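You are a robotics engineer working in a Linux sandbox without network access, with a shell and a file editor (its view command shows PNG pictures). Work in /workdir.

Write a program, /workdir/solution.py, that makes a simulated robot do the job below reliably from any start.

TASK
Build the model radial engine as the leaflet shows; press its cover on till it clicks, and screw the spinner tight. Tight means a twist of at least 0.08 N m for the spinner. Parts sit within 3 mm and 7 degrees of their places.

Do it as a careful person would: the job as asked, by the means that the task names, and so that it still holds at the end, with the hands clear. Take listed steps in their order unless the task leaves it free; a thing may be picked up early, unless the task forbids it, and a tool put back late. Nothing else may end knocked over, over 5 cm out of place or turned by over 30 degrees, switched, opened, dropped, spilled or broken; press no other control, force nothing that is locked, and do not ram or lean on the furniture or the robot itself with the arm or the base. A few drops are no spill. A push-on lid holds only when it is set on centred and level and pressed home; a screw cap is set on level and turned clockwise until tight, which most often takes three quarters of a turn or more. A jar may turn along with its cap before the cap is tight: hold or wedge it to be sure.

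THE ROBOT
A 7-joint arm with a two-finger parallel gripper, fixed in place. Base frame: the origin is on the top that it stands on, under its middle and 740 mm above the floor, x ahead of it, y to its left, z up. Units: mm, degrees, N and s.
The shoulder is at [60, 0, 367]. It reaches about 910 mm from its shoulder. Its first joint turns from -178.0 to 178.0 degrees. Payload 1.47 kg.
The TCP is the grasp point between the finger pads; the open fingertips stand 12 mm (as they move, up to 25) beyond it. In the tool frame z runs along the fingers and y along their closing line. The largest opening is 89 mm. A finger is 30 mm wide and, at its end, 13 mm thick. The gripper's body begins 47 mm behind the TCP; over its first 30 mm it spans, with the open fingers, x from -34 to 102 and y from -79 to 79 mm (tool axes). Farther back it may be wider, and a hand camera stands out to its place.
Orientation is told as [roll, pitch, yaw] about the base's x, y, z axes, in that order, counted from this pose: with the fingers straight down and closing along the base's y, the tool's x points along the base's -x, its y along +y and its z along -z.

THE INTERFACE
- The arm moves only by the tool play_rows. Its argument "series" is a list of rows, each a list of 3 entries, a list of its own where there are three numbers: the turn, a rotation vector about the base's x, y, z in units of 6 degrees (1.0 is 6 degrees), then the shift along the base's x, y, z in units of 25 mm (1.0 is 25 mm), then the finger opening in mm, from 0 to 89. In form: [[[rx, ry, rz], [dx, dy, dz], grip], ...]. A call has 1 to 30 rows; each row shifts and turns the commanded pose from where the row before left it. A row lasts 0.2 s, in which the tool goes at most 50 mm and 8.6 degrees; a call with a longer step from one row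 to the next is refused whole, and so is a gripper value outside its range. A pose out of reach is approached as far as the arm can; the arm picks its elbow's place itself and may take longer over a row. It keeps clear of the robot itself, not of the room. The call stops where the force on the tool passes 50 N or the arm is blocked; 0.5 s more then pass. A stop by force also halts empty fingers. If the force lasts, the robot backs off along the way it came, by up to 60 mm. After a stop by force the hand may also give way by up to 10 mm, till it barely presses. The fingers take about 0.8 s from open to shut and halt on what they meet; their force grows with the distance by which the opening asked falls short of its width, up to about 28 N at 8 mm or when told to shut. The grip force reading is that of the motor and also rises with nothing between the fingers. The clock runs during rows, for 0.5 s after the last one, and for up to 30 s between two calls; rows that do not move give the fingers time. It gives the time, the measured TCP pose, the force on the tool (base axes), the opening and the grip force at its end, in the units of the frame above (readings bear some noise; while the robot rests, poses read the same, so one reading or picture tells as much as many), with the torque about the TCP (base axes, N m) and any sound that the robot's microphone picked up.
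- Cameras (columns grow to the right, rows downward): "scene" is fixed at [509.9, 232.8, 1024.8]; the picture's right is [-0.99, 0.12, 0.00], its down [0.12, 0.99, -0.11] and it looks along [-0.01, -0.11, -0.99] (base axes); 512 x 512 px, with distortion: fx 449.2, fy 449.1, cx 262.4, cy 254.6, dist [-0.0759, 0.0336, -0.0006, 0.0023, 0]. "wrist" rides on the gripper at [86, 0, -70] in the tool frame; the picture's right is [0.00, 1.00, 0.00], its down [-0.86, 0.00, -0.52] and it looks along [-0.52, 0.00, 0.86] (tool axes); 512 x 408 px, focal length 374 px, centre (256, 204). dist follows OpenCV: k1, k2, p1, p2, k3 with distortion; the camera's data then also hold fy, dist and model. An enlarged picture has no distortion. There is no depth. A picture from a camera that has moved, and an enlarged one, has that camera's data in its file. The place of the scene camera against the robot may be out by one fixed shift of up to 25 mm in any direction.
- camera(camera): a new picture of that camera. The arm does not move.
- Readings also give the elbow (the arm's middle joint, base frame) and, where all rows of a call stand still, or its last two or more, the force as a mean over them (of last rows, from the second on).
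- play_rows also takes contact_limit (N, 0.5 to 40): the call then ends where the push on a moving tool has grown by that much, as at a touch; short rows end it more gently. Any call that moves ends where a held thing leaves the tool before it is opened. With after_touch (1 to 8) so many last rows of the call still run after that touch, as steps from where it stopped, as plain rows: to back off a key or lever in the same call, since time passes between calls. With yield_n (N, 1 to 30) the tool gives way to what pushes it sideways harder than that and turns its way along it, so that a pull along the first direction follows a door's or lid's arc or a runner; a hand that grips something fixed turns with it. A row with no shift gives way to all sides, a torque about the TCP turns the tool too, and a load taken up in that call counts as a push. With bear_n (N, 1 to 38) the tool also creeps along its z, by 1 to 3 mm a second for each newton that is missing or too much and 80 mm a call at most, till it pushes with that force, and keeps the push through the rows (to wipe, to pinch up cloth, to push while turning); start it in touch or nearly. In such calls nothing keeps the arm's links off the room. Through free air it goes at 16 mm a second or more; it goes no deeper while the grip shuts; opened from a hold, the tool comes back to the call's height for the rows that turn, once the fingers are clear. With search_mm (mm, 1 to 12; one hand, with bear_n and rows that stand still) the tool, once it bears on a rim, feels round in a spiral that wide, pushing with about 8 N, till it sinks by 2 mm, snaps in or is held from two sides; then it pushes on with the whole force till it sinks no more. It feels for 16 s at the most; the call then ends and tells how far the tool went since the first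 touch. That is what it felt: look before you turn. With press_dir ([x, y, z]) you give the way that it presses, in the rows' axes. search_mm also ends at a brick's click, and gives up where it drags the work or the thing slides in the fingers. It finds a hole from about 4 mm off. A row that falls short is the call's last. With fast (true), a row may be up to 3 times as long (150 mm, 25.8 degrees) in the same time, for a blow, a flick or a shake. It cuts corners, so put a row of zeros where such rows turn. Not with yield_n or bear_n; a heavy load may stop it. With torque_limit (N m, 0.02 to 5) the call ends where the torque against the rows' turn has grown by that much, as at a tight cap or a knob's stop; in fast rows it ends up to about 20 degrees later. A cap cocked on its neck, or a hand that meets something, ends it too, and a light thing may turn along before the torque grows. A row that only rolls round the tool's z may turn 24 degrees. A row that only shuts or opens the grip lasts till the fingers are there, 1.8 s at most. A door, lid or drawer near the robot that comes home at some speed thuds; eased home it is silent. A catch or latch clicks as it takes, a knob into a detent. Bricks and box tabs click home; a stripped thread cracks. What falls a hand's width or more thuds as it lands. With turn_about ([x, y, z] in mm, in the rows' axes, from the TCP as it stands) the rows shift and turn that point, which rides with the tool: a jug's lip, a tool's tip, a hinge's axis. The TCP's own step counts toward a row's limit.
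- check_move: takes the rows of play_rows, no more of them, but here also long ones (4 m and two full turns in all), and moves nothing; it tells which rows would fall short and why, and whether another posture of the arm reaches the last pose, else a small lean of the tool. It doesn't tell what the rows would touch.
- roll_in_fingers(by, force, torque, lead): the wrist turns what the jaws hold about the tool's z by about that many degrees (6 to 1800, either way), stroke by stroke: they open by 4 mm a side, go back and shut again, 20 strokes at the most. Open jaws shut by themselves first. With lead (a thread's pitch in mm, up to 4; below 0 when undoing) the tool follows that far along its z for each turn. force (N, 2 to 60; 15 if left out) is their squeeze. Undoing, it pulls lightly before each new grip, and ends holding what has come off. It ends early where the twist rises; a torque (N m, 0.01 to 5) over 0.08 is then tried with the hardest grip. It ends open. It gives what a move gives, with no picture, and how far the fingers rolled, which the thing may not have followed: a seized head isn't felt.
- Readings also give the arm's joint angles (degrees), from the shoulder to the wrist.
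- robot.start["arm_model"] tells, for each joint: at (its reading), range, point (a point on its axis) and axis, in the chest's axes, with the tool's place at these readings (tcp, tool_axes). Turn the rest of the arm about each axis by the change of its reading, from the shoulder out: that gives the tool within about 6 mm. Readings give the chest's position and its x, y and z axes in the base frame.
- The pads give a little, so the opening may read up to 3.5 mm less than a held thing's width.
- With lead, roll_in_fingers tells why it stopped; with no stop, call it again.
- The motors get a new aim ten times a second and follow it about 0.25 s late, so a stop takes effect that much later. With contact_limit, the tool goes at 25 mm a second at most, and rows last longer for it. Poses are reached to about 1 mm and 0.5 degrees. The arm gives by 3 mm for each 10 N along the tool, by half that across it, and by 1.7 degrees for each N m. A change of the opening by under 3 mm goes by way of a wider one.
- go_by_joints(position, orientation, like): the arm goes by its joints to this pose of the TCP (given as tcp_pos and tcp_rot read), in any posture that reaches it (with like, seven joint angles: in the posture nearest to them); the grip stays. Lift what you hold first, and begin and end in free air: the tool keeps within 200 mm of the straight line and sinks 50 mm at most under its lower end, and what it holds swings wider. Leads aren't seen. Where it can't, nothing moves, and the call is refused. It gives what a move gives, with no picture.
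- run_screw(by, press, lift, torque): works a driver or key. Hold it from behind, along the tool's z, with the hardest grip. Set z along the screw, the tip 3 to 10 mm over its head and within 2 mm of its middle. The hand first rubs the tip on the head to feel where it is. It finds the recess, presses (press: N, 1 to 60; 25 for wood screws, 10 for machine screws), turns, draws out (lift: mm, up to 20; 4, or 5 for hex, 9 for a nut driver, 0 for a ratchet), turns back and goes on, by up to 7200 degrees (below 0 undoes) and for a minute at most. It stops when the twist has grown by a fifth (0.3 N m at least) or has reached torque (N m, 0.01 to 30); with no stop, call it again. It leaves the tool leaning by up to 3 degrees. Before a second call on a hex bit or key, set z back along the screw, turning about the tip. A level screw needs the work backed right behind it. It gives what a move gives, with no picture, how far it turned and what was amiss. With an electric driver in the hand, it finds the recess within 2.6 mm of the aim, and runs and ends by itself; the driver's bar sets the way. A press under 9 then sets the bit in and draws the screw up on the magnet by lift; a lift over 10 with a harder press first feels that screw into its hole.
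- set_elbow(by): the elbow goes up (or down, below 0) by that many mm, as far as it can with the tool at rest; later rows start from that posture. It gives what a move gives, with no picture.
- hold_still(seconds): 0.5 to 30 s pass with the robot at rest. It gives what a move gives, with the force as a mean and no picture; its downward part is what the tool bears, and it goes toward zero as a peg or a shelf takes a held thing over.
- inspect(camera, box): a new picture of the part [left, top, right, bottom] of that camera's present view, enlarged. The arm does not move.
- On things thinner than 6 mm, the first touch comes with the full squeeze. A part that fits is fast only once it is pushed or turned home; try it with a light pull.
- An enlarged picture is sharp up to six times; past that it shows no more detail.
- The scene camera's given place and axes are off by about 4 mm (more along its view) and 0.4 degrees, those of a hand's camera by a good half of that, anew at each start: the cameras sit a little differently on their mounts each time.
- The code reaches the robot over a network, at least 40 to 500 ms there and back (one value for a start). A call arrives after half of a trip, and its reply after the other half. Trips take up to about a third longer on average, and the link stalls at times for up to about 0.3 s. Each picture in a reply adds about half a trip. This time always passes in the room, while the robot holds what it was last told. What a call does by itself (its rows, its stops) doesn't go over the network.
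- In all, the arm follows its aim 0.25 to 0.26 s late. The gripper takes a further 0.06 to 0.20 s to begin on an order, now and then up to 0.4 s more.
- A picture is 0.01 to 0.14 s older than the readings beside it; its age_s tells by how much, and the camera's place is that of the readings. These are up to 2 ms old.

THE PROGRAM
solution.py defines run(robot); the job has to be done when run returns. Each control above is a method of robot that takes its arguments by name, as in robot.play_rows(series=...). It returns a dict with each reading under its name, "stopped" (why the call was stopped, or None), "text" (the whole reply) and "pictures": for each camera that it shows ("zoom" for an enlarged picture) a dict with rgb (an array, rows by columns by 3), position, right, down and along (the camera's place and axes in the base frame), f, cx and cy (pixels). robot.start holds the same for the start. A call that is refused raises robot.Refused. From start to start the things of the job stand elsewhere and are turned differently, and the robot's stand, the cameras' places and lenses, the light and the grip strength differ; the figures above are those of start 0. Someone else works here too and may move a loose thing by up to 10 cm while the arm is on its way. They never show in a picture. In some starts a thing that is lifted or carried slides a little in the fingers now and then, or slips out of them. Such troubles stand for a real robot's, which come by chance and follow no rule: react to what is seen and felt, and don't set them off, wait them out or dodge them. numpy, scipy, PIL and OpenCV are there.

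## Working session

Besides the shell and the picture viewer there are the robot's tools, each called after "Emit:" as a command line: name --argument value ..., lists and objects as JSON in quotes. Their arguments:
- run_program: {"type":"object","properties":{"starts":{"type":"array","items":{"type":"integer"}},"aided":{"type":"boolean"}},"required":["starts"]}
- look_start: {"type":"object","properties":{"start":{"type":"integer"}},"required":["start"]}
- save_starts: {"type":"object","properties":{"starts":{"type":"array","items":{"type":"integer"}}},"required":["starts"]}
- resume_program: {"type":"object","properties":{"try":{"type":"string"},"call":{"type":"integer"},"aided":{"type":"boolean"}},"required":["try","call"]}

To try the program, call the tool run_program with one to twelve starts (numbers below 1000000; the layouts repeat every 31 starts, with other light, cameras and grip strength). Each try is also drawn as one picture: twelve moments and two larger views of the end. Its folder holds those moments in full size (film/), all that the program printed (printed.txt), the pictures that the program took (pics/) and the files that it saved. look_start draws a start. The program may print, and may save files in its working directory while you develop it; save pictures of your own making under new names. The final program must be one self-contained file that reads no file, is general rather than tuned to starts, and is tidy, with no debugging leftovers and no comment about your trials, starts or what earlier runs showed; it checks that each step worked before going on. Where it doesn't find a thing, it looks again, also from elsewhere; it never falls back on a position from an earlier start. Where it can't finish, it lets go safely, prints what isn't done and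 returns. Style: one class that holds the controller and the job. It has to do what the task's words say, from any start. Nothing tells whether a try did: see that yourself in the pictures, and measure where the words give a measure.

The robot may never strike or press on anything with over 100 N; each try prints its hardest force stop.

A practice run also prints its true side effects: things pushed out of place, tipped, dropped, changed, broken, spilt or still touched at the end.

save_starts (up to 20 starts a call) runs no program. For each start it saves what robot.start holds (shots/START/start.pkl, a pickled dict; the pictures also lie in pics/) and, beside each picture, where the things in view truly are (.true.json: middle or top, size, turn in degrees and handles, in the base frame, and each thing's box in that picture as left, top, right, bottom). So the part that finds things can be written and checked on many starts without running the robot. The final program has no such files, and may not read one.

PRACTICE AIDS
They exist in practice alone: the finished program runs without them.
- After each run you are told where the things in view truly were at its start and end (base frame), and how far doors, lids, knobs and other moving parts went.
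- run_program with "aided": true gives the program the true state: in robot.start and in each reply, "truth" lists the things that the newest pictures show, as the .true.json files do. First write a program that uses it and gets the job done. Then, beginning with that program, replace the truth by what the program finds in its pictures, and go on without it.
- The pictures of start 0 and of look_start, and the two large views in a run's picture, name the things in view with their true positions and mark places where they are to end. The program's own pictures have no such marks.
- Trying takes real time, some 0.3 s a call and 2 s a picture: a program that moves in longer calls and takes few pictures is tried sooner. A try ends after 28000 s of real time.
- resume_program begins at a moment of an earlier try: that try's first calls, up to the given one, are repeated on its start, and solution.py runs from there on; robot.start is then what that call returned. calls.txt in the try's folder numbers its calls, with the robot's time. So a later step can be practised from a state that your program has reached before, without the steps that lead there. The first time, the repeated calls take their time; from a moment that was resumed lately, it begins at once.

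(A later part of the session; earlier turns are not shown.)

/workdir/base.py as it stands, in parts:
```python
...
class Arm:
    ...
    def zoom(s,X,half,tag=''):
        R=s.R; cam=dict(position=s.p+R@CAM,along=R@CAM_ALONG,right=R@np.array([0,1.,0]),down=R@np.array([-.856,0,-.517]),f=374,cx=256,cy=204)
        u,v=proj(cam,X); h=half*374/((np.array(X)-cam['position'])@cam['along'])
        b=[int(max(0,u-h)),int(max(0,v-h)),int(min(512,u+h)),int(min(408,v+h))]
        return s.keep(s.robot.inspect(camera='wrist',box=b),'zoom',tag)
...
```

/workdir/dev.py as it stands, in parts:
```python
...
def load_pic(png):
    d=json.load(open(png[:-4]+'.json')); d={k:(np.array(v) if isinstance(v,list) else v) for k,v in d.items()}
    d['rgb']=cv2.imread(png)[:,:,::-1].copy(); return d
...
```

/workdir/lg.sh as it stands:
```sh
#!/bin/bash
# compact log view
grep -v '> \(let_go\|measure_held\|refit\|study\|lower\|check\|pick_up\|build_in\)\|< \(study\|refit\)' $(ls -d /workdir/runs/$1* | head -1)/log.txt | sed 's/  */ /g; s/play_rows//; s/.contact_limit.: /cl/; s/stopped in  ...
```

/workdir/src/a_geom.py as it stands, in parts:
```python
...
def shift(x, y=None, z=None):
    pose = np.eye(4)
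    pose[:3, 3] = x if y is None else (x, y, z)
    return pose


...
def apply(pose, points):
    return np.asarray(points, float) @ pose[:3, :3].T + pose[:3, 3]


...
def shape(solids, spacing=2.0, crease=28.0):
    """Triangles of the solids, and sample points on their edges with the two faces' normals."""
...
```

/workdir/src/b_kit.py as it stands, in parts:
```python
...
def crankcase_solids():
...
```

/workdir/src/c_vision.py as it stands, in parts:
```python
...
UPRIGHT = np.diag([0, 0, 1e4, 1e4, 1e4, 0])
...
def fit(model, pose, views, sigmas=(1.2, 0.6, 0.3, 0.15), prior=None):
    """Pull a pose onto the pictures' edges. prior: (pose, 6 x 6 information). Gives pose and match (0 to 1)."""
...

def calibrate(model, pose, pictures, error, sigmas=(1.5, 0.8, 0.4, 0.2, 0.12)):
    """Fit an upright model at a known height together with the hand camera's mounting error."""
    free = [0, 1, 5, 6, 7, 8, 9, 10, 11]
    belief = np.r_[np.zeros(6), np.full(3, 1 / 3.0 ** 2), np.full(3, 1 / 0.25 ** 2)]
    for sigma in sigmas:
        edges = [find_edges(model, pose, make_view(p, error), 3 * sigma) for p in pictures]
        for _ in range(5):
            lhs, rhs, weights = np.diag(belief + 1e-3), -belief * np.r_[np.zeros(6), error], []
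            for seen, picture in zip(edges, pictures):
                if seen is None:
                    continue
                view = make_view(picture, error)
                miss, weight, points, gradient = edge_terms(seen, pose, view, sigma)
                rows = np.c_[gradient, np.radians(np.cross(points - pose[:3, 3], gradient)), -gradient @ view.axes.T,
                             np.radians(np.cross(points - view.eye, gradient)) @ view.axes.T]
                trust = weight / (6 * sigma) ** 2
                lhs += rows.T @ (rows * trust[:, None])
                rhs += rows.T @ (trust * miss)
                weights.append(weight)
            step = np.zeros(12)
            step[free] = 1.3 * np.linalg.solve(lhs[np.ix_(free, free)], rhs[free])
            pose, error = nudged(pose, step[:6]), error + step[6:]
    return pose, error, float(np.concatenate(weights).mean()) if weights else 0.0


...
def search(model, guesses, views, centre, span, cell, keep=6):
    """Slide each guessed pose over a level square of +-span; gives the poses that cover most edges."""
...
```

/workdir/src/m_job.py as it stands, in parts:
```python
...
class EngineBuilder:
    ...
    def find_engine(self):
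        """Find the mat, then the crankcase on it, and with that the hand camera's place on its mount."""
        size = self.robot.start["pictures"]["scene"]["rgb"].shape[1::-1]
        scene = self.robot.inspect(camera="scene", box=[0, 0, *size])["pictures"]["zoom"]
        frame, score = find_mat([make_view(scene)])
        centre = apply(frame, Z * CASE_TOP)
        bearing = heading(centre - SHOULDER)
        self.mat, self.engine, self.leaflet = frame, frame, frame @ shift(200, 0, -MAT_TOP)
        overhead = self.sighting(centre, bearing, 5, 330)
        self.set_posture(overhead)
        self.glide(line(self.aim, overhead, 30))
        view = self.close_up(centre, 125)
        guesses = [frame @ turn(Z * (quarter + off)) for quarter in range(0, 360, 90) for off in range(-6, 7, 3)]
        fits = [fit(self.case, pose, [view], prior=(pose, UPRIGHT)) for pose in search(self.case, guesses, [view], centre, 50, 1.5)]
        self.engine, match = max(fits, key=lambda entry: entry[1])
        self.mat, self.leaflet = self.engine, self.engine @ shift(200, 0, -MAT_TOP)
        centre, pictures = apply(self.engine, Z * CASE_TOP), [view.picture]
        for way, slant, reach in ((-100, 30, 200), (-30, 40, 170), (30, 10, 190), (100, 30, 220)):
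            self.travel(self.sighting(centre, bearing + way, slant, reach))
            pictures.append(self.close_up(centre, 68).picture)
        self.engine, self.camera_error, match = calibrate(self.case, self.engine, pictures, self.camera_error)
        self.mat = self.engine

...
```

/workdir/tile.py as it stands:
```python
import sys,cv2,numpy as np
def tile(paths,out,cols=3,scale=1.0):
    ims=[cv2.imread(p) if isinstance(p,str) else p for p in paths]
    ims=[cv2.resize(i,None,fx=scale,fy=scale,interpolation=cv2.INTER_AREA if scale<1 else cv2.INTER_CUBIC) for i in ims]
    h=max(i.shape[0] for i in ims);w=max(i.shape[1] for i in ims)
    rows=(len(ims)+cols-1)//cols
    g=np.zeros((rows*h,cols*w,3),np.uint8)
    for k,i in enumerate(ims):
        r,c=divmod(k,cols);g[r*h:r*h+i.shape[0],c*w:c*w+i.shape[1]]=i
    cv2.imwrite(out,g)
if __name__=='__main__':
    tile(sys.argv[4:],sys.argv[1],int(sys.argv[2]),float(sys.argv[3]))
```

```bash
cd /workdir; for s in 32 33 34 35 36 37 38 39; do echo "== $s"; ./lg.sh 025_start$s 400 | grep 'locate\|!!\|check \|go_by.*out\|Trace' | sed 's/^\[[^]]*\] //; s/locate //' | cut -c1-130; python3 -c "
import pickle; s=pickle.load(open('runs/025_start$s/surveyed.pkl','rb')); print(len(s['loose']), s['s']['engine'][:2,3].round(1), s['s']['camera_error'].round(1))"; done
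```

```text
== 32
exhaust ring [837.71 27.03 7.73] yaw 133.2 tilt 8.5 m 0.51 off [-0.28 0.13 0.05] sunk -0.52 green 0.0
ignition ring [823.4 186.15 9.68] yaw 100.7 tilt 14.0 m 0.62 off [0.14 0.33 -0.26] sunk -0.49 green 0.0
cylinder [220.4 63.81 10.13] yaw -10.0 tilt 0.6 m 0.36 off [0.94 1.12 4.64] sunk -0.19 green 0.1
cylinder [428.39 278.1 0.5] yaw 173.5 tilt 0.2 m 0.35 off [0.37 0.5 0.82] sunk -0.41 green 0.0
large gear [617.27 273.69 -0.24] yaw -3.0 tilt 0.6 m 0.35 off [0.49 0.41 -0.82] sunk 0.34 green 0.0
small gear [490.68 -58.05 9.83] yaw 3.0 tilt 0.5 m 0.52 off [-0.71 0.49 -0.32] sunk 0.16 green 0.0
18 [519.7 120.8] [-1.2 -2.3 -1.1  0.1 -0.4 -0.1]
== 33
ignition ring [793.09 64.19 6.39] yaw 100.0 tilt 9.3 m 0.52 off [-0.39 0.06 -0.08] sunk -0.28 green 0.0
housing [758.51 192.95 7.22] yaw -6.9 tilt 15.9 m 0.66 off [-0.1 1.1 -2.56] sunk 3.95 green 0.0
spinner [442.44 237.9 -1.18] yaw -2.7 tilt 1.2 m 0.46 off [-0.72 -0.3 -1.01] sunk 1.45 green 0.0
cylinder [307.16 222.6 -0.41] yaw 19.4 tilt 0.1 m 0.31 off [-1.31 3.53 -2.77] sunk 6.39 green 0.0
cylinder [179.23 24.98 10.41] yaw 100.4 tilt 0.6 m 0.34 off [-0.22 0.27 0.84] sunk -0.29 green 0.02
cylinder [163.5 123.48 7.41] yaw 162.9 tilt 23.7 m 0.30 off [0.44 2.29 2.29] sunk -0.1 green 0.0
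cylinder [460.8 -135.93 10.47] yaw 8.4 tilt 91.0 m 0.31 off [0.26 0.47 -0.49] sunk 0.43 green 0.0
small gear [807.85 -27.72 0.35] yaw 2.7 tilt 0.4 m 0.45 off [0.43 0.27 -0.37] sunk -0.32 green 0.0
18 [470.4  69.5] [-0.5 -1.1  2.5 -0.1  0.   0.1]
== 34
spinner [280.81 -109.33 9.67] yaw -2.6 tilt 0.5 m 0.53 off [-0.06 -0.65 -0.16] sunk 0.45 green 0.0
cylinder [572.22 197.56 11.05] yaw -121.9 tilt 11.4 m 0.35 off [-0.82 -0.85 1.19] sunk 0.9 green 0.01
cylinder [256.56 221.01 6.53] yaw -78.5 tilt 13.3 m 0.38 off [-1.56 2.89 -2.22] sunk -0.2 green 0.0
!! study Trouble('no clear view')
small gear [674.12 221.55 0.52] yaw -1.7 tilt 0.7 m 0.45 off [-0.67 0.04 0.25] sunk -0.46 green 0.0
18 [469.9  69.8] [ 1.4  1.  -0.6 -0.1  0.1  0.1]
== 35
housing [676.38 415.17 7.43] yaw 1.7 tilt 15.2 m 0.65 off [-0.51 0.01 -0.08] sunk 0.24 green 0.0
spinner [572. 435.54 -1.17] yaw 4.9 tilt 0.5 m 0.51 off [-0.51 0.16 -0.9] sunk 1.28 green 0.0
cylinder [265.23 431.62 -0.01] yaw -35.3 tilt 0.4 m 0.37 off [-0.39 0.11 0.29] sunk 0.09 green 0.0
cylinder [341.8 429.09 0.52] yaw -55.3 tilt 0.6 m 0.36 off [-0.48 -0.44 0.94] sunk -0.35 green 0.0
cylinder [172.32 281.91 9.34] yaw 15.1 tilt 10.5 m 0.35 off [0.18 -0.53 -0.49] sunk 0.74 green 0.02
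small gear [795.49 345.15 0.62] yaw 0.4 tilt 0.1 m 0.54 off [-0.1 0.41 0.2] sunk -0.62 green 0.0
18 [470.  270.8] [ 0.4  0.   0.8 -0.1  0.2 -0.1]
== 36
ignition ring [814.58 112.67 10.27] yaw 8.6 tilt 0.1 m 0.57 off [0.23 0.08 0.06] sunk -0.19 green 0.0
cylinder [329.01 281.22 0.48] yaw 26.9 tilt 0.7 m 0.35 off [-0.94 2.76 -1.01] sunk -0.27 green 0.0
cylinder [563.96 279.36 -0.23] yaw -172.0 tilt 0.9 m 0.31 off [0.43 -0.21 -0.36] sunk 0.51 green 0.0
cylinder [428.13 281.46 -0.34] yaw -145.6 tilt 0.8 m 0.38 off [-1.15 2.47 -0.67] sunk 0.65 green 0.0
large gear [792.38 211.62 9.71] yaw 1.1 tilt 0.2 m 0.43 off [-0.1 -0.99 -0.65] sunk 0.31 green 0.01
small gear [650.53 251.65 10.12] yaw -1.7 tilt 0.1 m 0.52 off [0.48 1.42 -0.37] sunk -0.11 green 0.0
18 [519.5 120.6] [ 0.5 -0.2  4.5 -0.   0.   0.2]
== 37
ignition ring [721.55 276.8 10.1] yaw 89.7 tilt 14.7 m 0.57 off [-0.88 -0.12 -0.89] sunk -0.47 green 0.0
cylinder [122.28 316.83 9.59] yaw 126.2 tilt 0.1 m 0.40 off [-1.3 -1.07 -0.36] sunk 0.39 green 0.02
cylinder [476.92 347.23 10.42] yaw 69.2 tilt 0.5 m 0.40 off [-1.42 -0.3 1.11] sunk -0.24 green 0.04
cylinder [203.78 114.47 10.05] yaw -42.7 tilt 0.8 m 0.37 off [-0.08 -0.44 0.59] sunk 0.23 green 0.11
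cylinder [192.84 384.41 0.08] yaw -39.5 tilt 0.3 m 0.38 off [-1.58 -0.43 0.01] sunk -0.08 green 0.0
large gear [524.95 387.21 0.07] yaw 0.2 tilt 0.2 m 0.51 off [-1.75 0.17 -0.25] sunk -0.05 green 0.0
17 [420.6 219.9] [-0.5 -0.1  0.6 -0.1  0.4 -0.2]
== 38
ignition ring [454.05 208.17 9.64] yaw 128.9 tilt 11.3 m 0.56 off [0.3 -0.19 1.06] sunk -0.37 green 0.0
spinner [613.04 -113.72 8.97] yaw 1.7 tilt 1.1 m 0.51 off [-0.72 0.33 -0.83] sunk 1.27 green 0.0
check would fall short: row 23, 24, 25, 26, 27, 28, 29, 30 (row 23: joint 6, 7 at its end (1 is at the shoulder); short by 3.0 mm 
cylinder [177.37 -23.67 10.84] yaw 157.0 tilt 0.7 m 0.36 off [0.3 0.46 1.19] sunk -0.48 green 0.02
cylinder [149.54 198.89 -0.26] yaw -93.5 tilt 0.5 m 0.36 off [0.07 0.32 -0.07] sunk 0.46 green 0.0
!! study Trouble('no clear view')
large gear [601.99 235.65 -0.5] yaw -0.2 tilt 0.0 m 0.48 off [0.21 0.72 -0.49] sunk 0.51 green 0.0
small gear [809.94 -73.06 -0.25] yaw -1.1 tilt 0.4 m 0.34 off [-0.31 -0.09 -0.9] sunk 0.29 green 0.0
small gear [698.1 -100.81 10.25] yaw 1.9 tilt 0.1 m 0.53 off [-0.64 0.64 0.27] sunk -0.24 green 0.0
18 [469.9  70.2] [ 0.6  0.7  1.2  0.2  0.1 -0.1]
== 39
cylinder [290.76 304.52 10.17] yaw -101.8 tilt 0.3 m 0.39 off [0.37 -0.41 0.96] sunk -0.23 green 0.01
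cylinder [196.61 90.45 10.47] yaw -94.6 tilt 0.3 m 0.37 off [-0.19 0.86 1.52] sunk -0.34 green 0.02
large gear [730.91 336.13 0.12] yaw -0.4 tilt 0.8 m 0.42 off [0.51 0.18 -0.43] sunk 0.0 green 0.0
small gear [379.34 323.76 0.05] yaw 3.2 tilt 1.5 m 0.35 off [0.19 0.54 -0.19] sunk 0.12 green 0.0
small gear [612.71 303.15 10.21] yaw 1.5 tilt 0.2 m 0.53 off [0.48 0.77 -0.13] sunk -0.2 green 0.0
18 [470.7 170. ] [ 0.1  0.4  5.1  0.1  0.1 -0.1]
```

Emit:
run_program --starts '[40,41,42,43,44,45,46]'

```text
start 40: the program ran to its end; ended at 134 s after 72 calls; force stops 0; side effects: none; picture: runs/026_start40/film.png
truly, at the start (base frame, mm): exhaust ring middle [758.0, -23.0, 13.0], turned -81.0 degrees; finned cylinder middle [158.0, 322.0, 11.0], turned 56.0 degrees; finned cylinder middle [157.0, 239.0, 17.0], turned 137.0 degrees; finned cylinder middle [205.0, 181.0, 21.0], turned 1.0 degrees; finned cylinder middle [336.0, 295.0, 21.0], turned 27.0 degrees; finned cylinder middle [288.0, 161.0, 21.0], turned 138.0 degrees; finned cylinder middle [176.0, 107.0, 21.0], turned -86.0 degrees; finned cylinder middle [238.0, 65.0, 21.0], turned 162.0 degrees; ignition ring middle [482.0, 284.0, 16.0], turned 5.0 degrees; large gear middle [573.0, 279.0, 15.0], turned 96.0 degrees; small gear middle [658.0, 148.0, 15.0], turned -39.0 degrees; small gear middle [366.0, 106.0, 15.0], turned 61.0 degrees; small gear middle [750.0, 261.0, 15.0], turned 142.0 degrees; gear housing middle [754.0, 102.0, 22.0], turned 112.0 degrees; propeller middle [280.0, 13.0, 16.0], turned -180.0 degrees; hub plate middle [476.0, 35.0, 19.0], turned -180.0 degrees
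truly, at the end (base frame, mm): exhaust ring middle [758.0, -23.0, 13.0], turned -81.0 degrees; finned cylinder middle [158.0, 322.0, 11.0], turned 56.0 degrees; finned cylinder middle [157.0, 239.0, 17.0], turned 137.0 degrees; finned cylinder middle [205.0, 181.0, 21.0], turned 1.0 degrees; finned cylinder middle [336.0, 295.0, 21.0], turned 27.0 degrees; finned cylinder middle [288.0, 161.0, 21.0], turned 138.0 degrees; finned cylinder middle [176.0, 107.0, 21.0], turned -86.0 degrees; ignition ring middle [482.0, 284.0, 16.0], turned 5.0 degrees; large gear middle [573.0, 279.0, 15.0], turned 96.0 degrees; small gear middle [658.0, 148.0, 15.0], turned -39.0 degrees; small gear middle [750.0, 261.0, 15.0], turned 142.0 degrees; gear housing middle [754.0, 102.0, 22.0], turned 112.0 degrees; propeller middle [280.0, 13.0, 16.0], turned -180.0 degrees; hub plate middle [476.0, 35.0, 19.0], turned -180.0 degrees; crankcase cover middle [558.0, 33.0, 21.0], turned -180.0 degrees; spinner middle [230.0, 304.0, 24.0], turned -58.0 degrees
built 0 robot t 133.8 real 217 calls 72

start 41: the program ran to its end; ended at 109 s after 60 calls; force stops 0; side effects: none; picture: runs/026_start41/film.png
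truly, at the start (base frame, mm): exhaust ring middle [757.0, -23.0, 13.0], turned -93.0 degrees; finned cylinder middle [402.0, 256.0, 21.0], turned 16.0 degrees; finned cylinder middle [183.0, 256.0, 21.0], turned 147.0 degrees; finned cylinder middle [426.0, 9.0, 21.0], turned -112.0 degrees; finned cylinder middle [630.0, 44.0, 21.0], turned -114.0 degrees; finned cylinder middle [289.0, 96.0, 21.0], turned -157.0 degrees; finned cylinder middle [474.0, 284.0, 21.0], turned 31.0 degrees; finned cylinder middle [324.0, 8.0, 21.0], turned 16.0 degrees; ignition ring middle [795.0, 166.0, 13.0], turned -166.0 degrees; large gear middle [399.0, 313.0, 10.0], turned -22.0 degrees; small gear middle [452.0, 338.0, 5.0], turned -46.0 degrees; small gear middle [490.0, 89.0, 15.0], turned -95.0 degrees; small gear middle [351.0, 59.0, 15.0], turned -25.0 degrees; gear housing middle [639.0, 319.0, 18.0], turned -67.0 degrees; propeller middle [174.0, 68.0, 16.0], turned 89.0 degrees; hub plate middle [476.0, 35.0, 19.0], turned 180.0 degrees
truly, at the end (base frame, mm): exhaust ring middle [757.0, -23.0, 13.0], turned -93.0 degrees; finned cylinder middle [402.0, 256.0, 21.0], turned 16.0 degrees; finned cylinder middle [183.0, 256.0, 21.0], turned 147.0 degrees; finned cylinder middle [426.0, 9.0, 21.0], turned -112.0 degrees; finned cylinder middle [630.0, 44.0, 21.0], turned -114.0 degrees; finned cylinder middle [289.0, 96.0, 21.0], turned -157.0 degrees; finned cylinder middle [474.0, 284.0, 21.0], turned 31.0 degrees; finned cylinder middle [324.0, 8.0, 21.0], turned 16.0 degrees; ignition ring middle [795.0, 166.0, 13.0], turned -166.0 degrees; large gear middle [399.0, 313.0, 10.0], turned -22.0 degrees; small gear middle [452.0, 338.0, 5.0], turned -46.0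 degrees; small gear middle [490.0, 89.0, 15.0], turned -95.0 degrees; gear housing middle [639.0, 319.0, 18.0], turned -67.0 degrees; propeller middle [174.0, 68.0, 16.0], turned 89.0 degrees; hub plate middle [476.0, 35.0, 19.0], turned 180.0 degrees; crankcase cover middle [558.0, 33.0, 21.0], turned 180.0 degrees
built 0 robot t 109.0 real 199 calls 60

start 42: the program ran to its end; ended at 91 s after 42 calls; force stops 0; side effects: none; picture: runs/026_start42/film.png
truly, at the start (base frame, mm): exhaust ring middle [381.0, -597.0, 16.0], turned 135.0 degrees; finned cylinder middle [240.0, -404.0, 21.0], turned 144.0 degrees; finned cylinder middle [119.0, -393.0, 21.0], turned 130.0 degrees; finned cylinder middle [61.0, -293.0, 21.0], turned -113.0 degrees; finned cylinder middle [413.0, -494.0, 21.0], turned -103.0 degrees; finned cylinder middle [17.0, -238.0, 21.0], turned 122.0 degrees; finned cylinder middle [235.0, -144.0, 21.0], turned -53.0 degrees; finned cylinder middle [104.0, -202.0, 21.0], turned 173.0 degrees; ignition ring middle [517.0, -563.0, 16.0], turned 53.0 degrees; large gear middle [415.0, -404.0, 15.0], turned -94.0 degrees; small gear middle [621.0, -424.0, 5.0], turned -176.0 degrees; small gear middle [276.0, -229.0, 15.0], turned -167.0 degrees; small gear middle [188.0, -307.0, 15.0], turned 71.0 degrees; gear housing middle [530.0, -384.0, 22.0], turned 63.0 degrees; propeller middle [358.0, -246.0, 16.0], turned -40.0 degrees; hub plate middle [220.0, -453.0, 19.0], turned 135.0 degrees
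truly, at the end (base frame, mm): exhaust ring middle [381.0, -597.0, 16.0], turned 135.0 degrees; finned cylinder middle [240.0, -404.0, 21.0], turned 144.0 degrees; finned cylinder middle [119.0, -393.0, 21.0], turned 130.0 degrees; finned cylinder middle [413.0, -494.0, 21.0], turned -103.0 degrees; finned cylinder middle [17.0, -238.0, 21.0], turned 122.0 degrees; finned cylinder middle [235.0, -144.0, 21.0], turned -53.0 degrees; ignition ring middle [517.0, -563.0, 16.0], turned 53.0 degrees; small gear middle [621.0, -424.0, 5.0], turned -176.0 degrees; small gear middle [276.0, -229.0, 15.0], turned -167.0 degrees; gear housing middle [530.0, -384.0, 22.0], turned 63.0 degrees; propeller middle [358.0, -246.0, 16.0], turned -40.0 degrees; hub plate middle [220.0, -453.0, 19.0], turned 135.0 degrees; crankcase cover middle [282.0, -490.0, 21.0], turned 142.0 degrees; crankcase middle [311.0, -353.0, 68.0], turned 135.0 degrees; engine kit board middle [294.0, -371.0, 9.0], turned 135.0 degrees
built 0 robot t 89.9 real 159 calls 42

start 43: the program ran to its end; ended at 157 s after 84 calls; force stops 0; side effects: none; picture: runs/026_start43/film.png
truly, at the start (base frame, mm): exhaust ring middle [812.0, -124.0, 12.0], turned -111.0 degrees; finned cylinder middle [414.0, -9.0, 21.0], turned -173.0 degrees; finned cylinder middle [422.0, 70.0, 21.0], turned -64.0 degrees; finned cylinder middle [421.0, 225.0, 11.0], turned -20.0 degrees; finned cylinder middle [537.0, 204.0, 21.0], turned 149.0 degrees; finned cylinder middle [210.0, 128.0, 18.0], turned -154.0 degrees; finned cylinder middle [360.0, 154.0, 21.0], turned -31.0 degrees; finned cylinder middle [400.0, -97.0, 21.0], turned -139.0 degrees; ignition ring middle [830.0, 56.0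, 15.0], turned 12.0 degrees; large gear middle [507.0, -123.0, 10.0], turned -82.0 degrees; small gear middle [834.0, 179.0, 7.0], turned -89.0 degrees; small gear middle [335.0, 202.0, 15.0], turned -179.0 degrees; small gear middle [726.0, 48.0, 15.0], turned -18.0 degrees; gear housing middle [748.0, 154.0, 22.0], turned -77.0 degrees; propeller middle [280.0, -116.0, 15.0], turned -92.0 degrees; hub plate middle [526.0, -65.0, 19.0], turned -180.0 degrees
truly, at the end (base frame, mm): exhaust ring middle [812.0, -124.0, 12.0], turned -111.0 degrees; finned cylinder middle [422.0, 70.0, 21.0], turned -64.0 degrees; finned cylinder middle [421.0, 225.0, 11.0], turned -20.0 degrees; finned cylinder middle [537.0, 204.0, 21.0], turned 149.0 degrees; finned cylinder middle [210.0, 128.0, 18.0], turned -154.0 degrees; finned cylinder middle [360.0, 154.0, 21.0], turned -31.0 degrees; finned cylinder middle [400.0, -97.0, 21.0], turned -139.0 degrees; ignition ring middle [830.0, 56.0, 15.0], turned 12.0 degrees; large gear middle [507.0, -123.0, 10.0], turned -82.0 degrees; small gear middle [834.0, 179.0, 7.0], turned -89.0 degrees; small gear middle [335.0, 202.0, 15.0], turned -179.0 degrees; small gear middle [726.0, 48.0, 15.0], turned -18.0 degrees; gear housing middle [748.0, 154.0, 22.0], turned -77.0 degrees; propeller middle [280.0, -116.0, 15.0], turned -92.0 degrees; hub plate middle [526.0, -65.0, 19.0], turned -180.0 degrees; crankcase cover middle [608.0, -67.0, 21.0], turned -180.0 degrees
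built 0 robot t 156.8 real 251 calls 84

start 44: the program ran to its end; ended at 137 s after 84 calls; force stops 0; side effects: none; picture: runs/026_start44/film.png
truly, at the start (base frame, mm): exhaust ring middle [822.0, 41.0, 16.0], turned -173.0 degrees; finned cylinder middle [535.0, 321.0, 11.0], turned -173.0 degrees; finned cylinder middle [311.0, 189.0, 21.0], turned -170.0 degrees; finned cylinder middle [359.0, 321.0, 17.0], turned -81.0 degrees; finned cylinder middle [477.0, 34.0, 21.0], turned 77.0 degrees; finned cylinder middle [279.0, 311.0, 19.0], turned -63.0 degrees; finned cylinder middle [442.0, 300.0, 21.0], turned -103.0 degrees; finned cylinder middle [185.0, 259.0, 11.0], turned -84.0 degrees; ignition ring middle [841.0, 226.0, 13.0], turned 11.0 degrees; large gear middle [384.0, 261.0, 15.0], turned -40.0 degrees; small gear middle [622.0, 325.0, 5.0], turned -101.0 degrees; small gear middle [779.0, 124.0, 15.0], turned -167.0 degrees; small gear middle [607.0, 188.0, 15.0], turned -142.0 degrees; gear housing middle [708.0, 298.0, 22.0], turned -8.0 degrees; propeller middle [377.0, 62.0, 16.0], turned 56.0 degrees; hub plate middle [526.0, 35.0, 19.0], turned -180.0 degrees
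truly, at the end (base frame, mm): exhaust ring middle [822.0, 41.0, 16.0], turned -173.0 degrees; finned cylinder middle [535.0, 321.0, 11.0], turned -173.0 degrees; finned cylinder middle [311.0, 189.0, 21.0], turned -170.0 degrees; finned cylinder middle [359.0, 321.0, 17.0], turned -81.0 degrees; finned cylinder middle [279.0, 311.0, 19.0], turned -63.0 degrees; finned cylinder middle [442.0, 300.0, 21.0], turned -103.0 degrees; finned cylinder middle [185.0, 259.0, 11.0], turned -84.0 degrees; ignition ring middle [841.0, 226.0, 13.0], turned 11.0 degrees; large gear middle [384.0, 261.0, 15.0], turned -40.0 degrees; small gear middle [622.0, 325.0, 5.0], turned -101.0 degrees; small gear middle [779.0, 124.0, 15.0], turned -167.0 degrees; small gear middle [607.0, 188.0, 15.0], turned -142.0 degrees; gear housing middle [708.0, 298.0, 22.0], turned -8.0 degrees; propeller middle [377.0, 62.0, 16.0], turned 56.0 degrees; hub plate middle [526.0, 35.0, 19.0], turned -180.0 degrees; crankcase cover middle [684.0, 77.0, 21.0], turned 20.0 degrees
built 0 robot t 137.2 real 234 calls 84

start 45: the program ran to its end; ended at 128 s after 71 calls; force stops 0; side effects: none; picture: runs/026_start45/film.png
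truly, at the start (base frame, mm): exhaust ring middle [742.0, -53.0, 16.0], turned 180.0 degrees; finned cylinder middle [302.0, 18.0, 21.0], turned -117.0 degrees; finned cylinder middle [223.0, -19.0, 21.0], turned 89.0 degrees; finned cylinder middle [388.0, -41.0, 21.0], turned -10.0 degrees; finned cylinder middle [269.0, 199.0, 21.0], turned 9.0 degrees; finned cylinder middle [354.0, 113.0, 21.0], turned 117.0 degrees; finned cylinder middle [559.0, -19.0, 21.0], turned -170.0 degrees; finned cylinder middle [471.0, 219.0, 17.0], turned -69.0 degrees; ignition ring middle [711.0, 61.0, 16.0], turned -19.0 degrees; large gear middle [708.0, 237.0, 5.0], turned -30.0 degrees; small gear middle [614.0, 218.0, 5.0], turned 122.0 degrees; small gear middle [572.0, 148.0, 15.0], turned -3.0 degrees; small gear middle [428.0, 216.0, 5.0], turned 132.0 degrees; gear housing middle [720.0, 163.0, 22.0], turned 180.0 degrees; propeller middle [330.0, -87.0, 16.0], turned 180.0 degrees; hub plate middle [526.0, -65.0, 19.0], turned 180.0 degrees
truly, at the end (base frame, mm): exhaust ring middle [742.0, -53.0, 16.0], turned 180.0 degrees; finned cylinder middle [302.0, 18.0, 21.0], turned -117.0 degrees; finned cylinder middle [223.0, -19.0, 21.0], turned 89.0 degrees; finned cylinder middle [269.0, 199.0, 21.0], turned 9.0 degrees; finned cylinder middle [354.0, 113.0, 21.0], turned 117.0 degrees; finned cylinder middle [559.0, -19.0, 21.0], turned -170.0 degrees; finned cylinder middle [471.0, 219.0, 17.0], turned -69.0 degrees; ignition ring middle [711.0, 61.0, 16.0], turned -19.0 degrees; large gear middle [708.0, 237.0, 5.0], turned -30.0 degrees; small gear middle [614.0, 218.0, 5.0], turned 122.0 degrees; small gear middle [572.0, 148.0, 15.0], turned -3.0 degrees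; small gear middle [428.0, 216.0, 5.0], turned 132.0 degrees; gear housing middle [720.0, 163.0, 22.0], turned 180.0 degrees; propeller middle [330.0, -87.0, 16.0], turned 180.0 degrees; hub plate middle [526.0, -65.0, 19.0], turned 180.0 degrees; crankcase cover middle [604.0, -95.0, 21.0], turned -170.0 degrees
built 0 robot t 128.0 real 210 calls 71

start 46: the program ran to its end; ended at 124 s after 60 calls; force stops 0; side effects: none; picture: runs/026_start46/film.png
truly, at the start (base frame, mm): exhaust ring middle [732.0, 83.0, 16.0], turned 3.0 degrees; finned cylinder middle [663.0, 268.0, 21.0], turned 82.0 degrees; finned cylinder middle [356.0, 96.0, 21.0], turned -41.0 degrees; finned cylinder middle [317.0, 241.0, 21.0], turned 75.0 degrees; finned cylinder middle [598.0, 37.0, 21.0], turned -98.0 degrees; finned cylinder middle [231.0, 331.0, 11.0], turned -17.0 degrees; finned cylinder middle [379.0, 321.0, 11.0], turned -17.0 degrees; finned cylinder middle [297.0, 343.0, 11.0], turned 4.0 degrees; ignition ring middle [828.0, 243.0, 14.0], turned 98.0 degrees; large gear middle [356.0, 157.0, 15.0], turned 177.0 degrees; small gear middle [719.0, -10.0, 15.0], turned 116.0 degrees; small gear middle [606.0, 217.0, 15.0], turned 155.0 degrees; small gear middle [436.0, 156.0, 15.0], turned -36.0 degrees; gear housing middle [735.0, 239.0, 22.0], turned 9.0 degrees; propeller middle [269.0, 75.0, 16.0], turned 78.0 degrees; hub plate middle [526.0, 35.0, 19.0], turned -180.0 degrees
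truly, at the end (base frame, mm): exhaust ring middle [732.0, 83.0, 16.0], turned 3.0 degrees; finned cylinder middle [663.0, 268.0, 21.0], turned 82.0 degrees; finned cylinder middle [356.0, 96.0, 21.0], turned -41.0 degrees; finned cylinder middle [317.0, 241.0, 21.0], turned 75.0 degrees; finned cylinder middle [598.0, 37.0, 21.0], turned -98.0 degrees; finned cylinder middle [231.0, 331.0, 11.0], turned -17.0 degrees; finned cylinder middle [379.0, 321.0, 11.0], turned -17.0 degrees; finned cylinder middle [297.0, 343.0, 11.0], turned 4.0 degrees; ignition ring middle [902.0, 229.0, 6.0], turned 92.0 degrees; large gear middle [356.0, 157.0, 15.0], turned 177.0 degrees; small gear middle [719.0, -10.0, 15.0], turned 116.0 degrees; small gear middle [606.0, 217.0, 15.0], turned 155.0 degrees; small gear middle [436.0, 156.0, 15.0], turned -36.0 degrees; gear housing middle [735.0, 239.0, 22.0], turned 9.0 degrees; propeller middle [269.0, 75.0, 16.0], turned 78.0 degrees; hub plate middle [526.0, 35.0, 19.0], turned -180.0 degrees
built 0 robot t 123.7 real 210 calls 60
```

```bash
cd /workdir; for s in 40 41 42 43 44 45 46; do echo "== $s"; ./lg.sh 026_start$s 400 | grep 'locate\|!!\|check \|go_by.*out\|Trace' | sed 's/^\[[^]]*\] //; s/locate //; s/ green 0.0[0-9]*$//' | cut -c1-130; python3 -c "
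import pickle; s=pickle.load(open('runs/026_start$s/surveyed.pkl','rb')); print(len(s['loose']), s['s']['engine'][:2,3].round(1), s['s']['camera_error'].round(1))"; done; ./lg.sh 025_start37 600 | grep exhau
```

```text
== 40
exhaust ring [756.22 -23.44 6.01] yaw 98.3 tilt 7.4 m 0.49 off [-0.38 1.57 -0.62] sunk 1.97
spinner [230.21 302.18 12.68] yaw 8.6 tilt 4.3 m 0.38 off [1.59 2.46 2.8] sunk -2.33
cylinder [239.42 64.89 13.79] yaw 162.7 tilt 1.5 m 0.28 off [2.21 1.95 4.93] sunk -3.39
cylinder [167.46 315.41 14.33] yaw 58.2 tilt 93.8 m 0.27 off [-2.5 4.57 0.15] sunk -1.71
cylinder [162.36 238.49 8.32] yaw 137.8 tilt 20.6 m 0.21 off [0.8 2.71 1.99] sunk -1.13
cylinder [179.23 106.8 8.29] yaw -86.2 tilt 2.2 m 0.29 off [4.58 1.73 -1.21] sunk 2.74
small gear [748.44 259.79 9.57] yaw 5.5 tilt 0.5 m 0.53 off [-0.8 0.71 -0.43] sunk 0.48
18 [469.5 167.6] [-1.2 -1.3  0.9 -0.2 -0.2 -0.2]
== 41
exhaust ring [756.48 -22.25 6.97] yaw 86.0 tilt 7.4 m 0.54 off [0.69 0.08 1.51] sunk 0.61
ignition ring [793.57 166.64 6.93] yaw 13.5 tilt 7.8 m 0.55 off [0.36 0.02 -0.55] sunk 0.19
housing [638.26 316.46 7.06] yaw -7.0 tilt 14.6 m 0.59 off [-0.58 -0.64 -0.54] sunk 0.37
small gear [451.57 338.4 0.23] yaw -0.7 tilt 1.6 m 0.40 off [-0.44 -0.05 0.05] sunk -0.03
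large gear [399.1 309.93 6.26] yaw 7.5 tilt 48.0 m 0.31 off [-1.11 -0.59 -0.5] sunk 0.56
18 [469.7 170.6] [ 0.2 -1.2  2.6 -0.1  0.1 -0.1]
== 42
ignition ring [517.28 -563.14 10.53] yaw 53.0 tilt 0.3 m 0.50 off [-0.15 0.43 -0.24] sunk -0.34
small gear [621.73 -424.28 0.38] yaw -0.5 tilt 0.7 m 0.42 off [0.78 0.25 0.2] sunk -0.31
18 [ 311.5 -353.1] [-0.6 -1.  -1.9 -0.1 -0.1  0.1]
== 43
exhaust ring [812.28 -123.06 6.32] yaw 68.7 tilt 8.0 m 0.58 off [-0.29 0.66 0.29] sunk 0.03
ignition ring [828.95 55.78 9.18] yaw 12.4 tilt 9.7 m 0.56 off [-0.06 0.57 0.84] sunk -0.29
propeller [280.22 -115.15 9.5] yaw 87.7 tilt 8.7 m 0.61 off [-0.71 0.16 -0.45] sunk 0.4
cylinder [537.72 203.93 9.99] yaw 149.7 tilt 0.4 m 0.38 off [0.41 0.12 -0.15] sunk 0.16
cylinder [420.54 224.45 -0.28] yaw -19.5 tilt 0.4 m 0.40 off [0.19 0.33 0.03] sunk 0.45
cylinder [215.3 126.85 8.09] yaw -154.6 tilt 27.1 m 0.27 off [-1.41 -0.43 0.18] sunk -0.51
large gear [507.83 -120.17 5.83] yaw -3.6 tilt 40.8 m 0.45 off [-0.54 -0.11 -0.97] sunk 0.13
small gear [335.09 201.71 10.25] yaw -2.7 tilt 0.3 m 0.43 off [0.29 0.56 0.21] sunk -0.23
small gear [838.86 179.32 6.97] yaw 87.8 tilt 90.1 m 0.49 off [0.49 1.12 0.08] sunk -0.2
18 [520.2  69.7] [-0.2  1.5 -2.8 -0.1  0.  -0. ]
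== 44
exhaust ring [820.89 40.44 10.14] yaw 8.2 tilt 8.6 m 0.52 off [-0.54 0.08 -0.25] sunk -0.18
ignition ring [840.91 225.26 7.26] yaw 11.5 tilt 7.9 m 0.57 off [0.05 -0.12 -0.38] sunk 0.04
cylinder [358.81 317.58 6.52] yaw -81.0 tilt 14.8 m 0.38 off [-0.08 2.63 -1.48] sunk 0.46
cylinder [441.72 299.74 10.] yaw -102.8 tilt 0.7 m 0.32 off [0.16 0.38 0.26] sunk -0.06
cylinder [535.41 320.19 0.99] yaw -173.3 tilt 0.5 m 0.30 off [0.05 -0.1 0.94] sunk -0.77
cylinder [280.4 307.69 9.2] yaw -63.2 tilt 19.2 m 0.33 off [0.07 1.37 -0.32] sunk -0.24
cylinder [195.58 259.74 10.54] yaw -84.0 tilt 90.3 m 0.32 off [-0.05 1.16 -0.67] sunk 0.09
small gear [779.08 123.37 10.16] yaw -0.6 tilt 0.4 m 0.45 off [-0.31 0.48 0.05] sunk -0.13
small gear [621.62 324.45 0.32] yaw -1.8 tilt 0.5 m 0.46 off [0.71 0.51 0.19] sunk -0.28
18 [520.1 169.3] [-0.8  0.8  1.4 -0.2 -0.1  0.2]
== 45
cylinder [471.61 216.47 6.77] yaw -68.7 tilt 16.1 m 0.39 off [-1.19 2.21 -1.67] sunk 0.72
cylinder [267.9 199.36 9.71] yaw 8.6 tilt 0.3 m 0.40 off [-0.19 -0.2 -0.26] sunk 0.44
check would fall short: row 7 (row 7: the arm would meet the robot's body; short by 16.0 mm and 3.0 degrees; another posture of th
cylinder [222.11 -19.39 9.92] yaw 88.9 tilt 0.7 m 0.36 off [-0.65 -0.2 0.02] sunk 0.27
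large gear [707.26 236.73 0.39] yaw 0.8 tilt 0.0 m 0.51 off [-0.47 0.76 0.11] sunk -0.39
small gear [427.08 216.57 -0.17] yaw 0.7 tilt 0.5 m 0.50 off [-0.53 0.64 -0.37] sunk 0.23
small gear [613.11 218.42 -0.04] yaw 2.4 tilt 0.4 m 0.48 off [-0.14 0.16 -0.31] sunk 0.08
18 [519.4  70.3] [-0.8 -0.5 -2.3 -0.3 -0.1  0.2]
== 46
ignition ring [839.76 252.13 6.75] yaw 125.4 tilt 12.2 m 0.04 off [13.04 8.61 -1.81] sunk 1.3 green 0.27
cylinder [379.28 321.21 0.13] yaw -17.2 tilt 1.3 m 0.35 off [0.04 0.19 -0.04] sunk 0.5
cylinder [297.34 332.13 10.54] yaw 4.7 tilt 90.9 m 0.36 off [0.07 -0.26 0.44] sunk 0.37
cylinder [227.56 321.55 11.15] yaw -16.6 tilt 90.8 m 0.31 off [0.3 0.51 0.22] sunk -0.03
small gear [719.16 -9.33 10.22] yaw 1.8 tilt 0.6 m 0.44 off [0.31 -0.07 0.1] sunk -0.25
18 [519.9 170.6] [ 1.5 -1.6 -1.1  0.1 -0.1 -0.1]
[30 43.2] exhau 643,97 t1 m67; ignit 722,277 t15 m66; prope 231,63 t0 m77; housi 604,344 t1 m69; spinn 364,340 t0 m71; cover 510,82 t0 m66; cylin 184,266 t2 m41; cylin 123,318 t3 m44; cylin 478,348 t2 m44; cylin 203,115 t3 m38; cylin 194,385 t2 m43; cylin 345,116 t3 m34; hub p 427,84 t8 m88; small 565,278 t11 m64; small 278,198 t2 m60; large 527,387 t1 m64; small 313,157 t2 m47
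```

```bash
cd /workdir && ./lg.sh 026_start40 300 | head -8; ls runs/026_start40/pics | head -30 | tr '\n' ' '; python3 tile.py /tmp/t.png 3 0.9 $(ls runs/026_start40/pics/*zoom.png | head -6)
```

```text
[0 0.0] > find_engine
[4 13.4] go_by_joints 0 | p [419.3, 152.3, 339.7] F [0.6, -0.4, -0.9] w 88.7 
[18 30.9] [469.47 167.58 10.] yaw -89.9 tilt 0.0 [-1.2 -1.33 0.91 -0.24 -0.25 -0.18]
[18 30.9] > survey
[30 43.0] exhau 757,-25 t6 m55; ignit 481,282 t0 m58; prope 278,11 t1 m76; housi 753,100 t0 m54; spinn 229,301 t2 m79; cover 557,31 t0 m64; cylin 286,159 t3 m36; cylin 237,63 t2 m37; cylin 334,293 t6 m33; cylin 203,179 t3 m31; cylin 164,314 t22 m30; cylin 162,234 t23 m35; cylin 174,105 t4 m34; hub p
[36 75.9] locate exhaust ring [756.22 -23.44 6.01] yaw 98.3 tilt 7.4 m 0.49 off [-0.38 1.57 -0.62] sunk 1.97 green 0.0
[42 87.7] locate spinner [230.21 302.18 12.68] yaw 8.6 tilt 4.3 m 0.38 off [1.59 2.46 2.8] sunk -2.33 green 0.06
[48 95.7] locate cylinder [239.42 64.89 13.79] yaw 162.7 tilt 1.5 m 0.28 off [2.21 1.95 4.93] sunk -3.39 green 0.08
000_scene.json 000_scene.png 000_wrist.json 000_wrist.png 001_zoom.json 001_zoom.png 008_zoom.json 008_zoom.png 012_zoom.json 012_zoom.png 015_zoom.json 015_zoom.png 019_zoom.json 019_zoom.png 022_zoom.json 022_zoom.png 026_zoom.json 026_zoom.png 027_zoom.json 027_zoom.png 031_zoom.json 031_zoom.png 032_zoom.json 032_zoom.png 036_zoom.json 036_zoom.png 037_zoom.json 037_zoom.png 041_zoom.json 041_zoom.png 
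```

View /tmp/t.png

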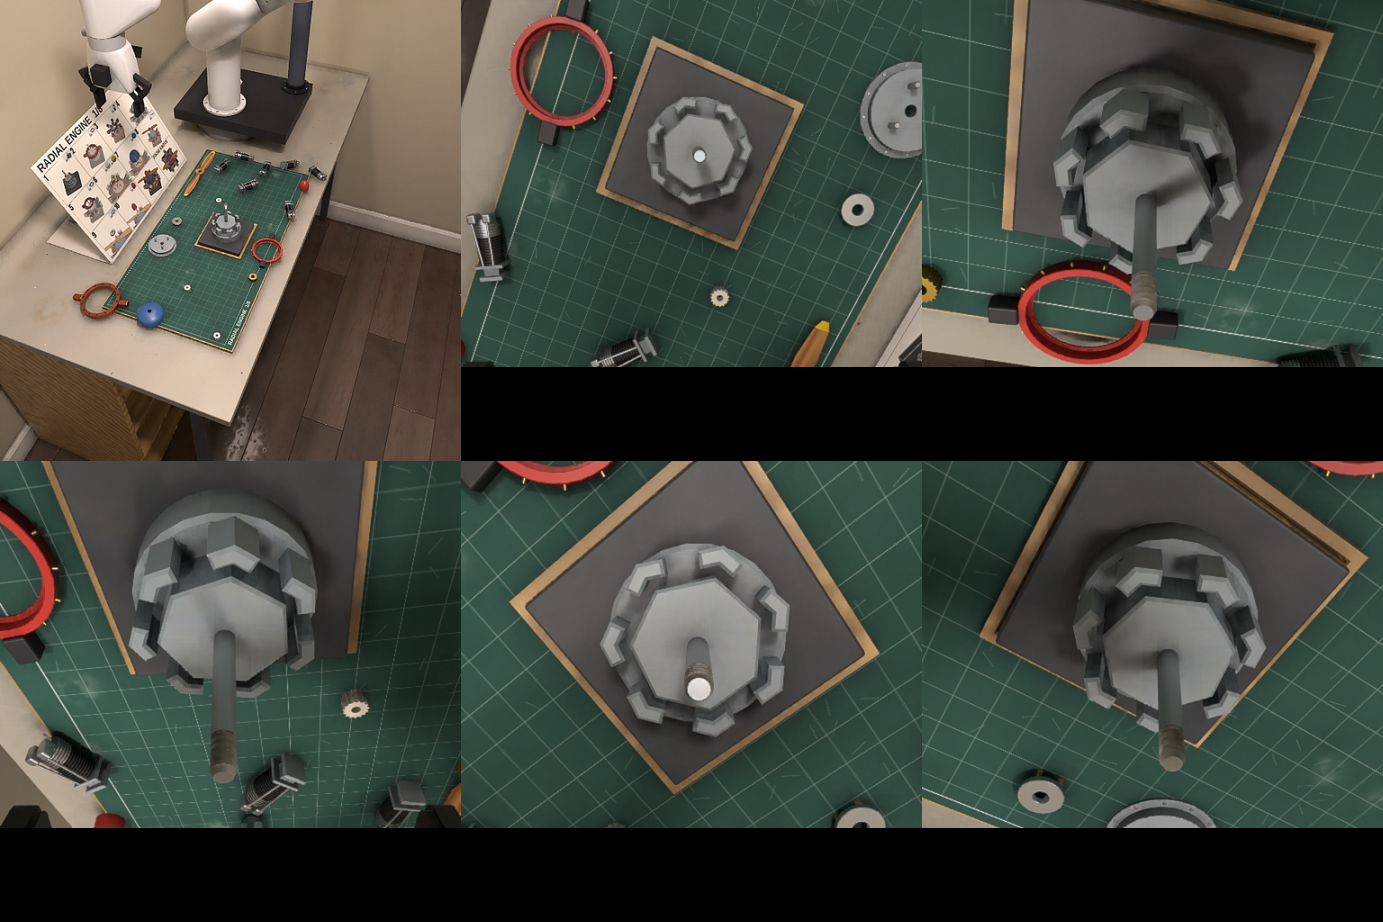

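```bash
cd /workdir && python3 - <<'EOF'
s=open('src/c_vision.py').read()
s=s.replace('''def calibrate(model, pose, pictures, error, sigmas=(1.5, 0.8, 0.4, 0.2, 0.12)):
    """Fit an upright model at a known height together with the hand camera's mounting error."""
''','''def rough_mounting(model, pose, centre, pictures):
    """An upright model's pose and the camera's shift on its mount, from where each picture alone shows the model."""
    rows, places = [np.c_[np.zeros((3, 2)), 0.1 * np.eye(3)]], [np.zeros(3)]
    for view in map(make_view, pictures):
        seen, match = fit(model, search(model, [pose], [view], centre, 12, 0.7)[0], [view], prior=(pose, UPRIGHT))
        ray = centre - view.eye
        rows.append(match * np.c_[np.eye(2), (np.outer(ray / ray[2], Z) - np.eye(3))[:2] @ view.axes.T])
        places.append(match * (seen - pose)[:2, 3])
    answer = np.linalg.lstsq(np.vstack(rows), np.concatenate(places))[0]
    return shift(*answer[:2], 0) @ pose, np.r_[answer[2:], 0, 0, 0]


def calibrate(model, pose, error, pictures, sigmas=(0.8, 0.4, 0.2, 0.12)):
    """Fit an upright model at a known height together with the hand camera's mounting error."""
''')
s=s.replace("np.concatenate(places))[0]","np.concatenate(places), rcond=None)[0]")
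open('src/c_vision.py','w').write(s)
s=open('src/m_job.py').read()
s=s.replace("calibrate(self.case, self.engine, pictures, self.camera_error)","calibrate(self.case, *rough_mounting(self.case, self.engine, centre, pictures), pictures)")
open('src/m_job.py','w').write(s)
EOF
cat > /tmp/a.py <<'EOF'
import sys; sys.path.insert(0,'/workdir')
from dev import *
case=shape(crankcase_solids(),2.5)
for s in range(32,47):
    r=glob.glob(f'/workdir/runs/02[56]_start{s}')[0]; st=pickle.load(open(r+'/surveyed.pkl','rb'))['s']
    P=[load_pic(p) for p in sorted(glob.glob(r+'/pics/*zoom.png'))[1:6]]
    E=st['engine']; m0=calibrate(case,E,st['camera_error'],P,(0.12,))[2]
    E0=shift(3,-3,0)@E; t=time.time()
    E1,e1=rough_mounting(case,E0,apply(E0,Z*56),P); E2,e2,m=calibrate(case,E1,e1,P)
    print(s,E[:2,3],st['camera_error'][:3],round(m0,2),'|',E1[:2,3],e1[:3],'|',E2[:2,3],e2,round(m,2),round(time.time()-t,1))
EOF
python3 /tmp/a.py
```

```text
32 [519.74 120.8 ] [-1.18 -2.34 -1.06] 0.47 | [519.61 120.86] [ 0.46 -2.18  0.22] | [519.74 120.8 ] [-1.18 -2.34 -1.06  0.07 -0.44 -0.06] 0.48 5.2
33 [470.4   69.53] [-0.48 -1.07  2.5 ] 0.39 | [470.14  69.28] [-0.53 -0.87 -0.01] | [470.4   69.53] [-0.49 -1.03  2.5  -0.13  0.    0.09] 0.39 4.2
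34 [469.86  69.8 ] [ 1.39  1.02 -0.6 ] 0.46 | [469.87  69.82] [0.74 0.38 0.1 ] | [469.86  69.8 ] [ 1.39  1.02 -0.6  -0.1   0.13  0.15] 0.46 5.8
35 [470.   270.77] [0.45 0.01 0.76] 0.49 | [470.04 270.7 ] [-0.05 -0.15 -0.22] | [470.   270.77] [ 0.45  0.01  0.76 -0.11  0.16 -0.15] 0.49 5.0
36 [519.55 120.62] [ 0.54 -0.19  4.46] 0.42 | [519.25 120.61] [0.56 0.8  0.21] | [519.55 120.62] [ 0.54 -0.19  4.46 -0.03  0.01  0.19] 0.42 4.9
37 [420.61 219.86] [-0.54 -0.06  0.64] 0.49 | [420.64 219.77] [-1.78 -0.25  0.31] | [420.61 219.86] [-0.54 -0.06  0.64 -0.08  0.36 -0.15] 0.49 3.9
38 [469.93  70.18] [0.59 0.67 1.19] 0.45 | [469.96  70.18] [0.16 1.46 0.05] | [469.93  70.18] [ 0.59  0.67  1.19  0.16  0.13 -0.06] 0.45 4.0
39 [470.69 169.97] [0.12 0.35 5.14] 0.44 | [470.57 169.83] [-0.27  2.32  0.55] | [470.69 169.97] [ 0.13  0.35  5.13  0.13  0.11 -0.09] 0.44 3.9
40 [469.47 167.58] [-1.2  -1.33  0.91] 0.21 | [470.74 169.97] [-0.81 -4.34 -1.02] | [470.81 170.  ] [-0.45 -4.09 -1.54 -0.09  0.11 -0.09] 0.46 4.3
41 [469.67 170.6 ] [ 0.24 -1.17  2.63] 0.44 | [469.41 170.61] [ 0.26 -0.78 -0.06] | [469.67 170.59] [ 0.24 -1.17  2.63 -0.07  0.06 -0.1 ] 0.43 4.3
42 [ 311.48 -353.15] [-0.57 -0.99 -1.94] 0.47 | [ 311.45 -353.16] [-0.12 -1.65 -0.33] | [ 311.48 -353.15] [-0.57 -0.99 -1.94 -0.09 -0.15  0.08] 0.47 4.6
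43 [520.19  69.71] [-0.23  1.54 -2.83] 0.44 | [520.32  69.8 ] [-0.43  0.19  0.16] | [520.19  69.71] [-0.22  1.52 -2.83 -0.1   0.05 -0.04] 0.45 3.8
44 [520.13 169.27] [-0.83  0.79  1.39] 0.43 | [520.09 169.18] [-0.48  0.1   0.73] | [520.13 169.27] [-0.83  0.79  1.39 -0.23 -0.12  0.16] 0.43 3.5
45 [519.38  70.28] [-0.77 -0.53 -2.31] 0.47 | [519.31  70.13] [-0.56 -2.2  -0.49] | [519.38  70.28] [-0.76 -0.53 -2.31 -0.34 -0.09  0.2 ] 0.47 3.7
46 [519.93 170.65] [ 1.53 -1.62 -1.12] 0.48 | [519.89 170.69] [ 1.97 -1.5  -0.22] | [519.93 170.65] [ 1.53 -1.62 -1.12  0.06 -0.1  -0.14] 0.47 3.7
```

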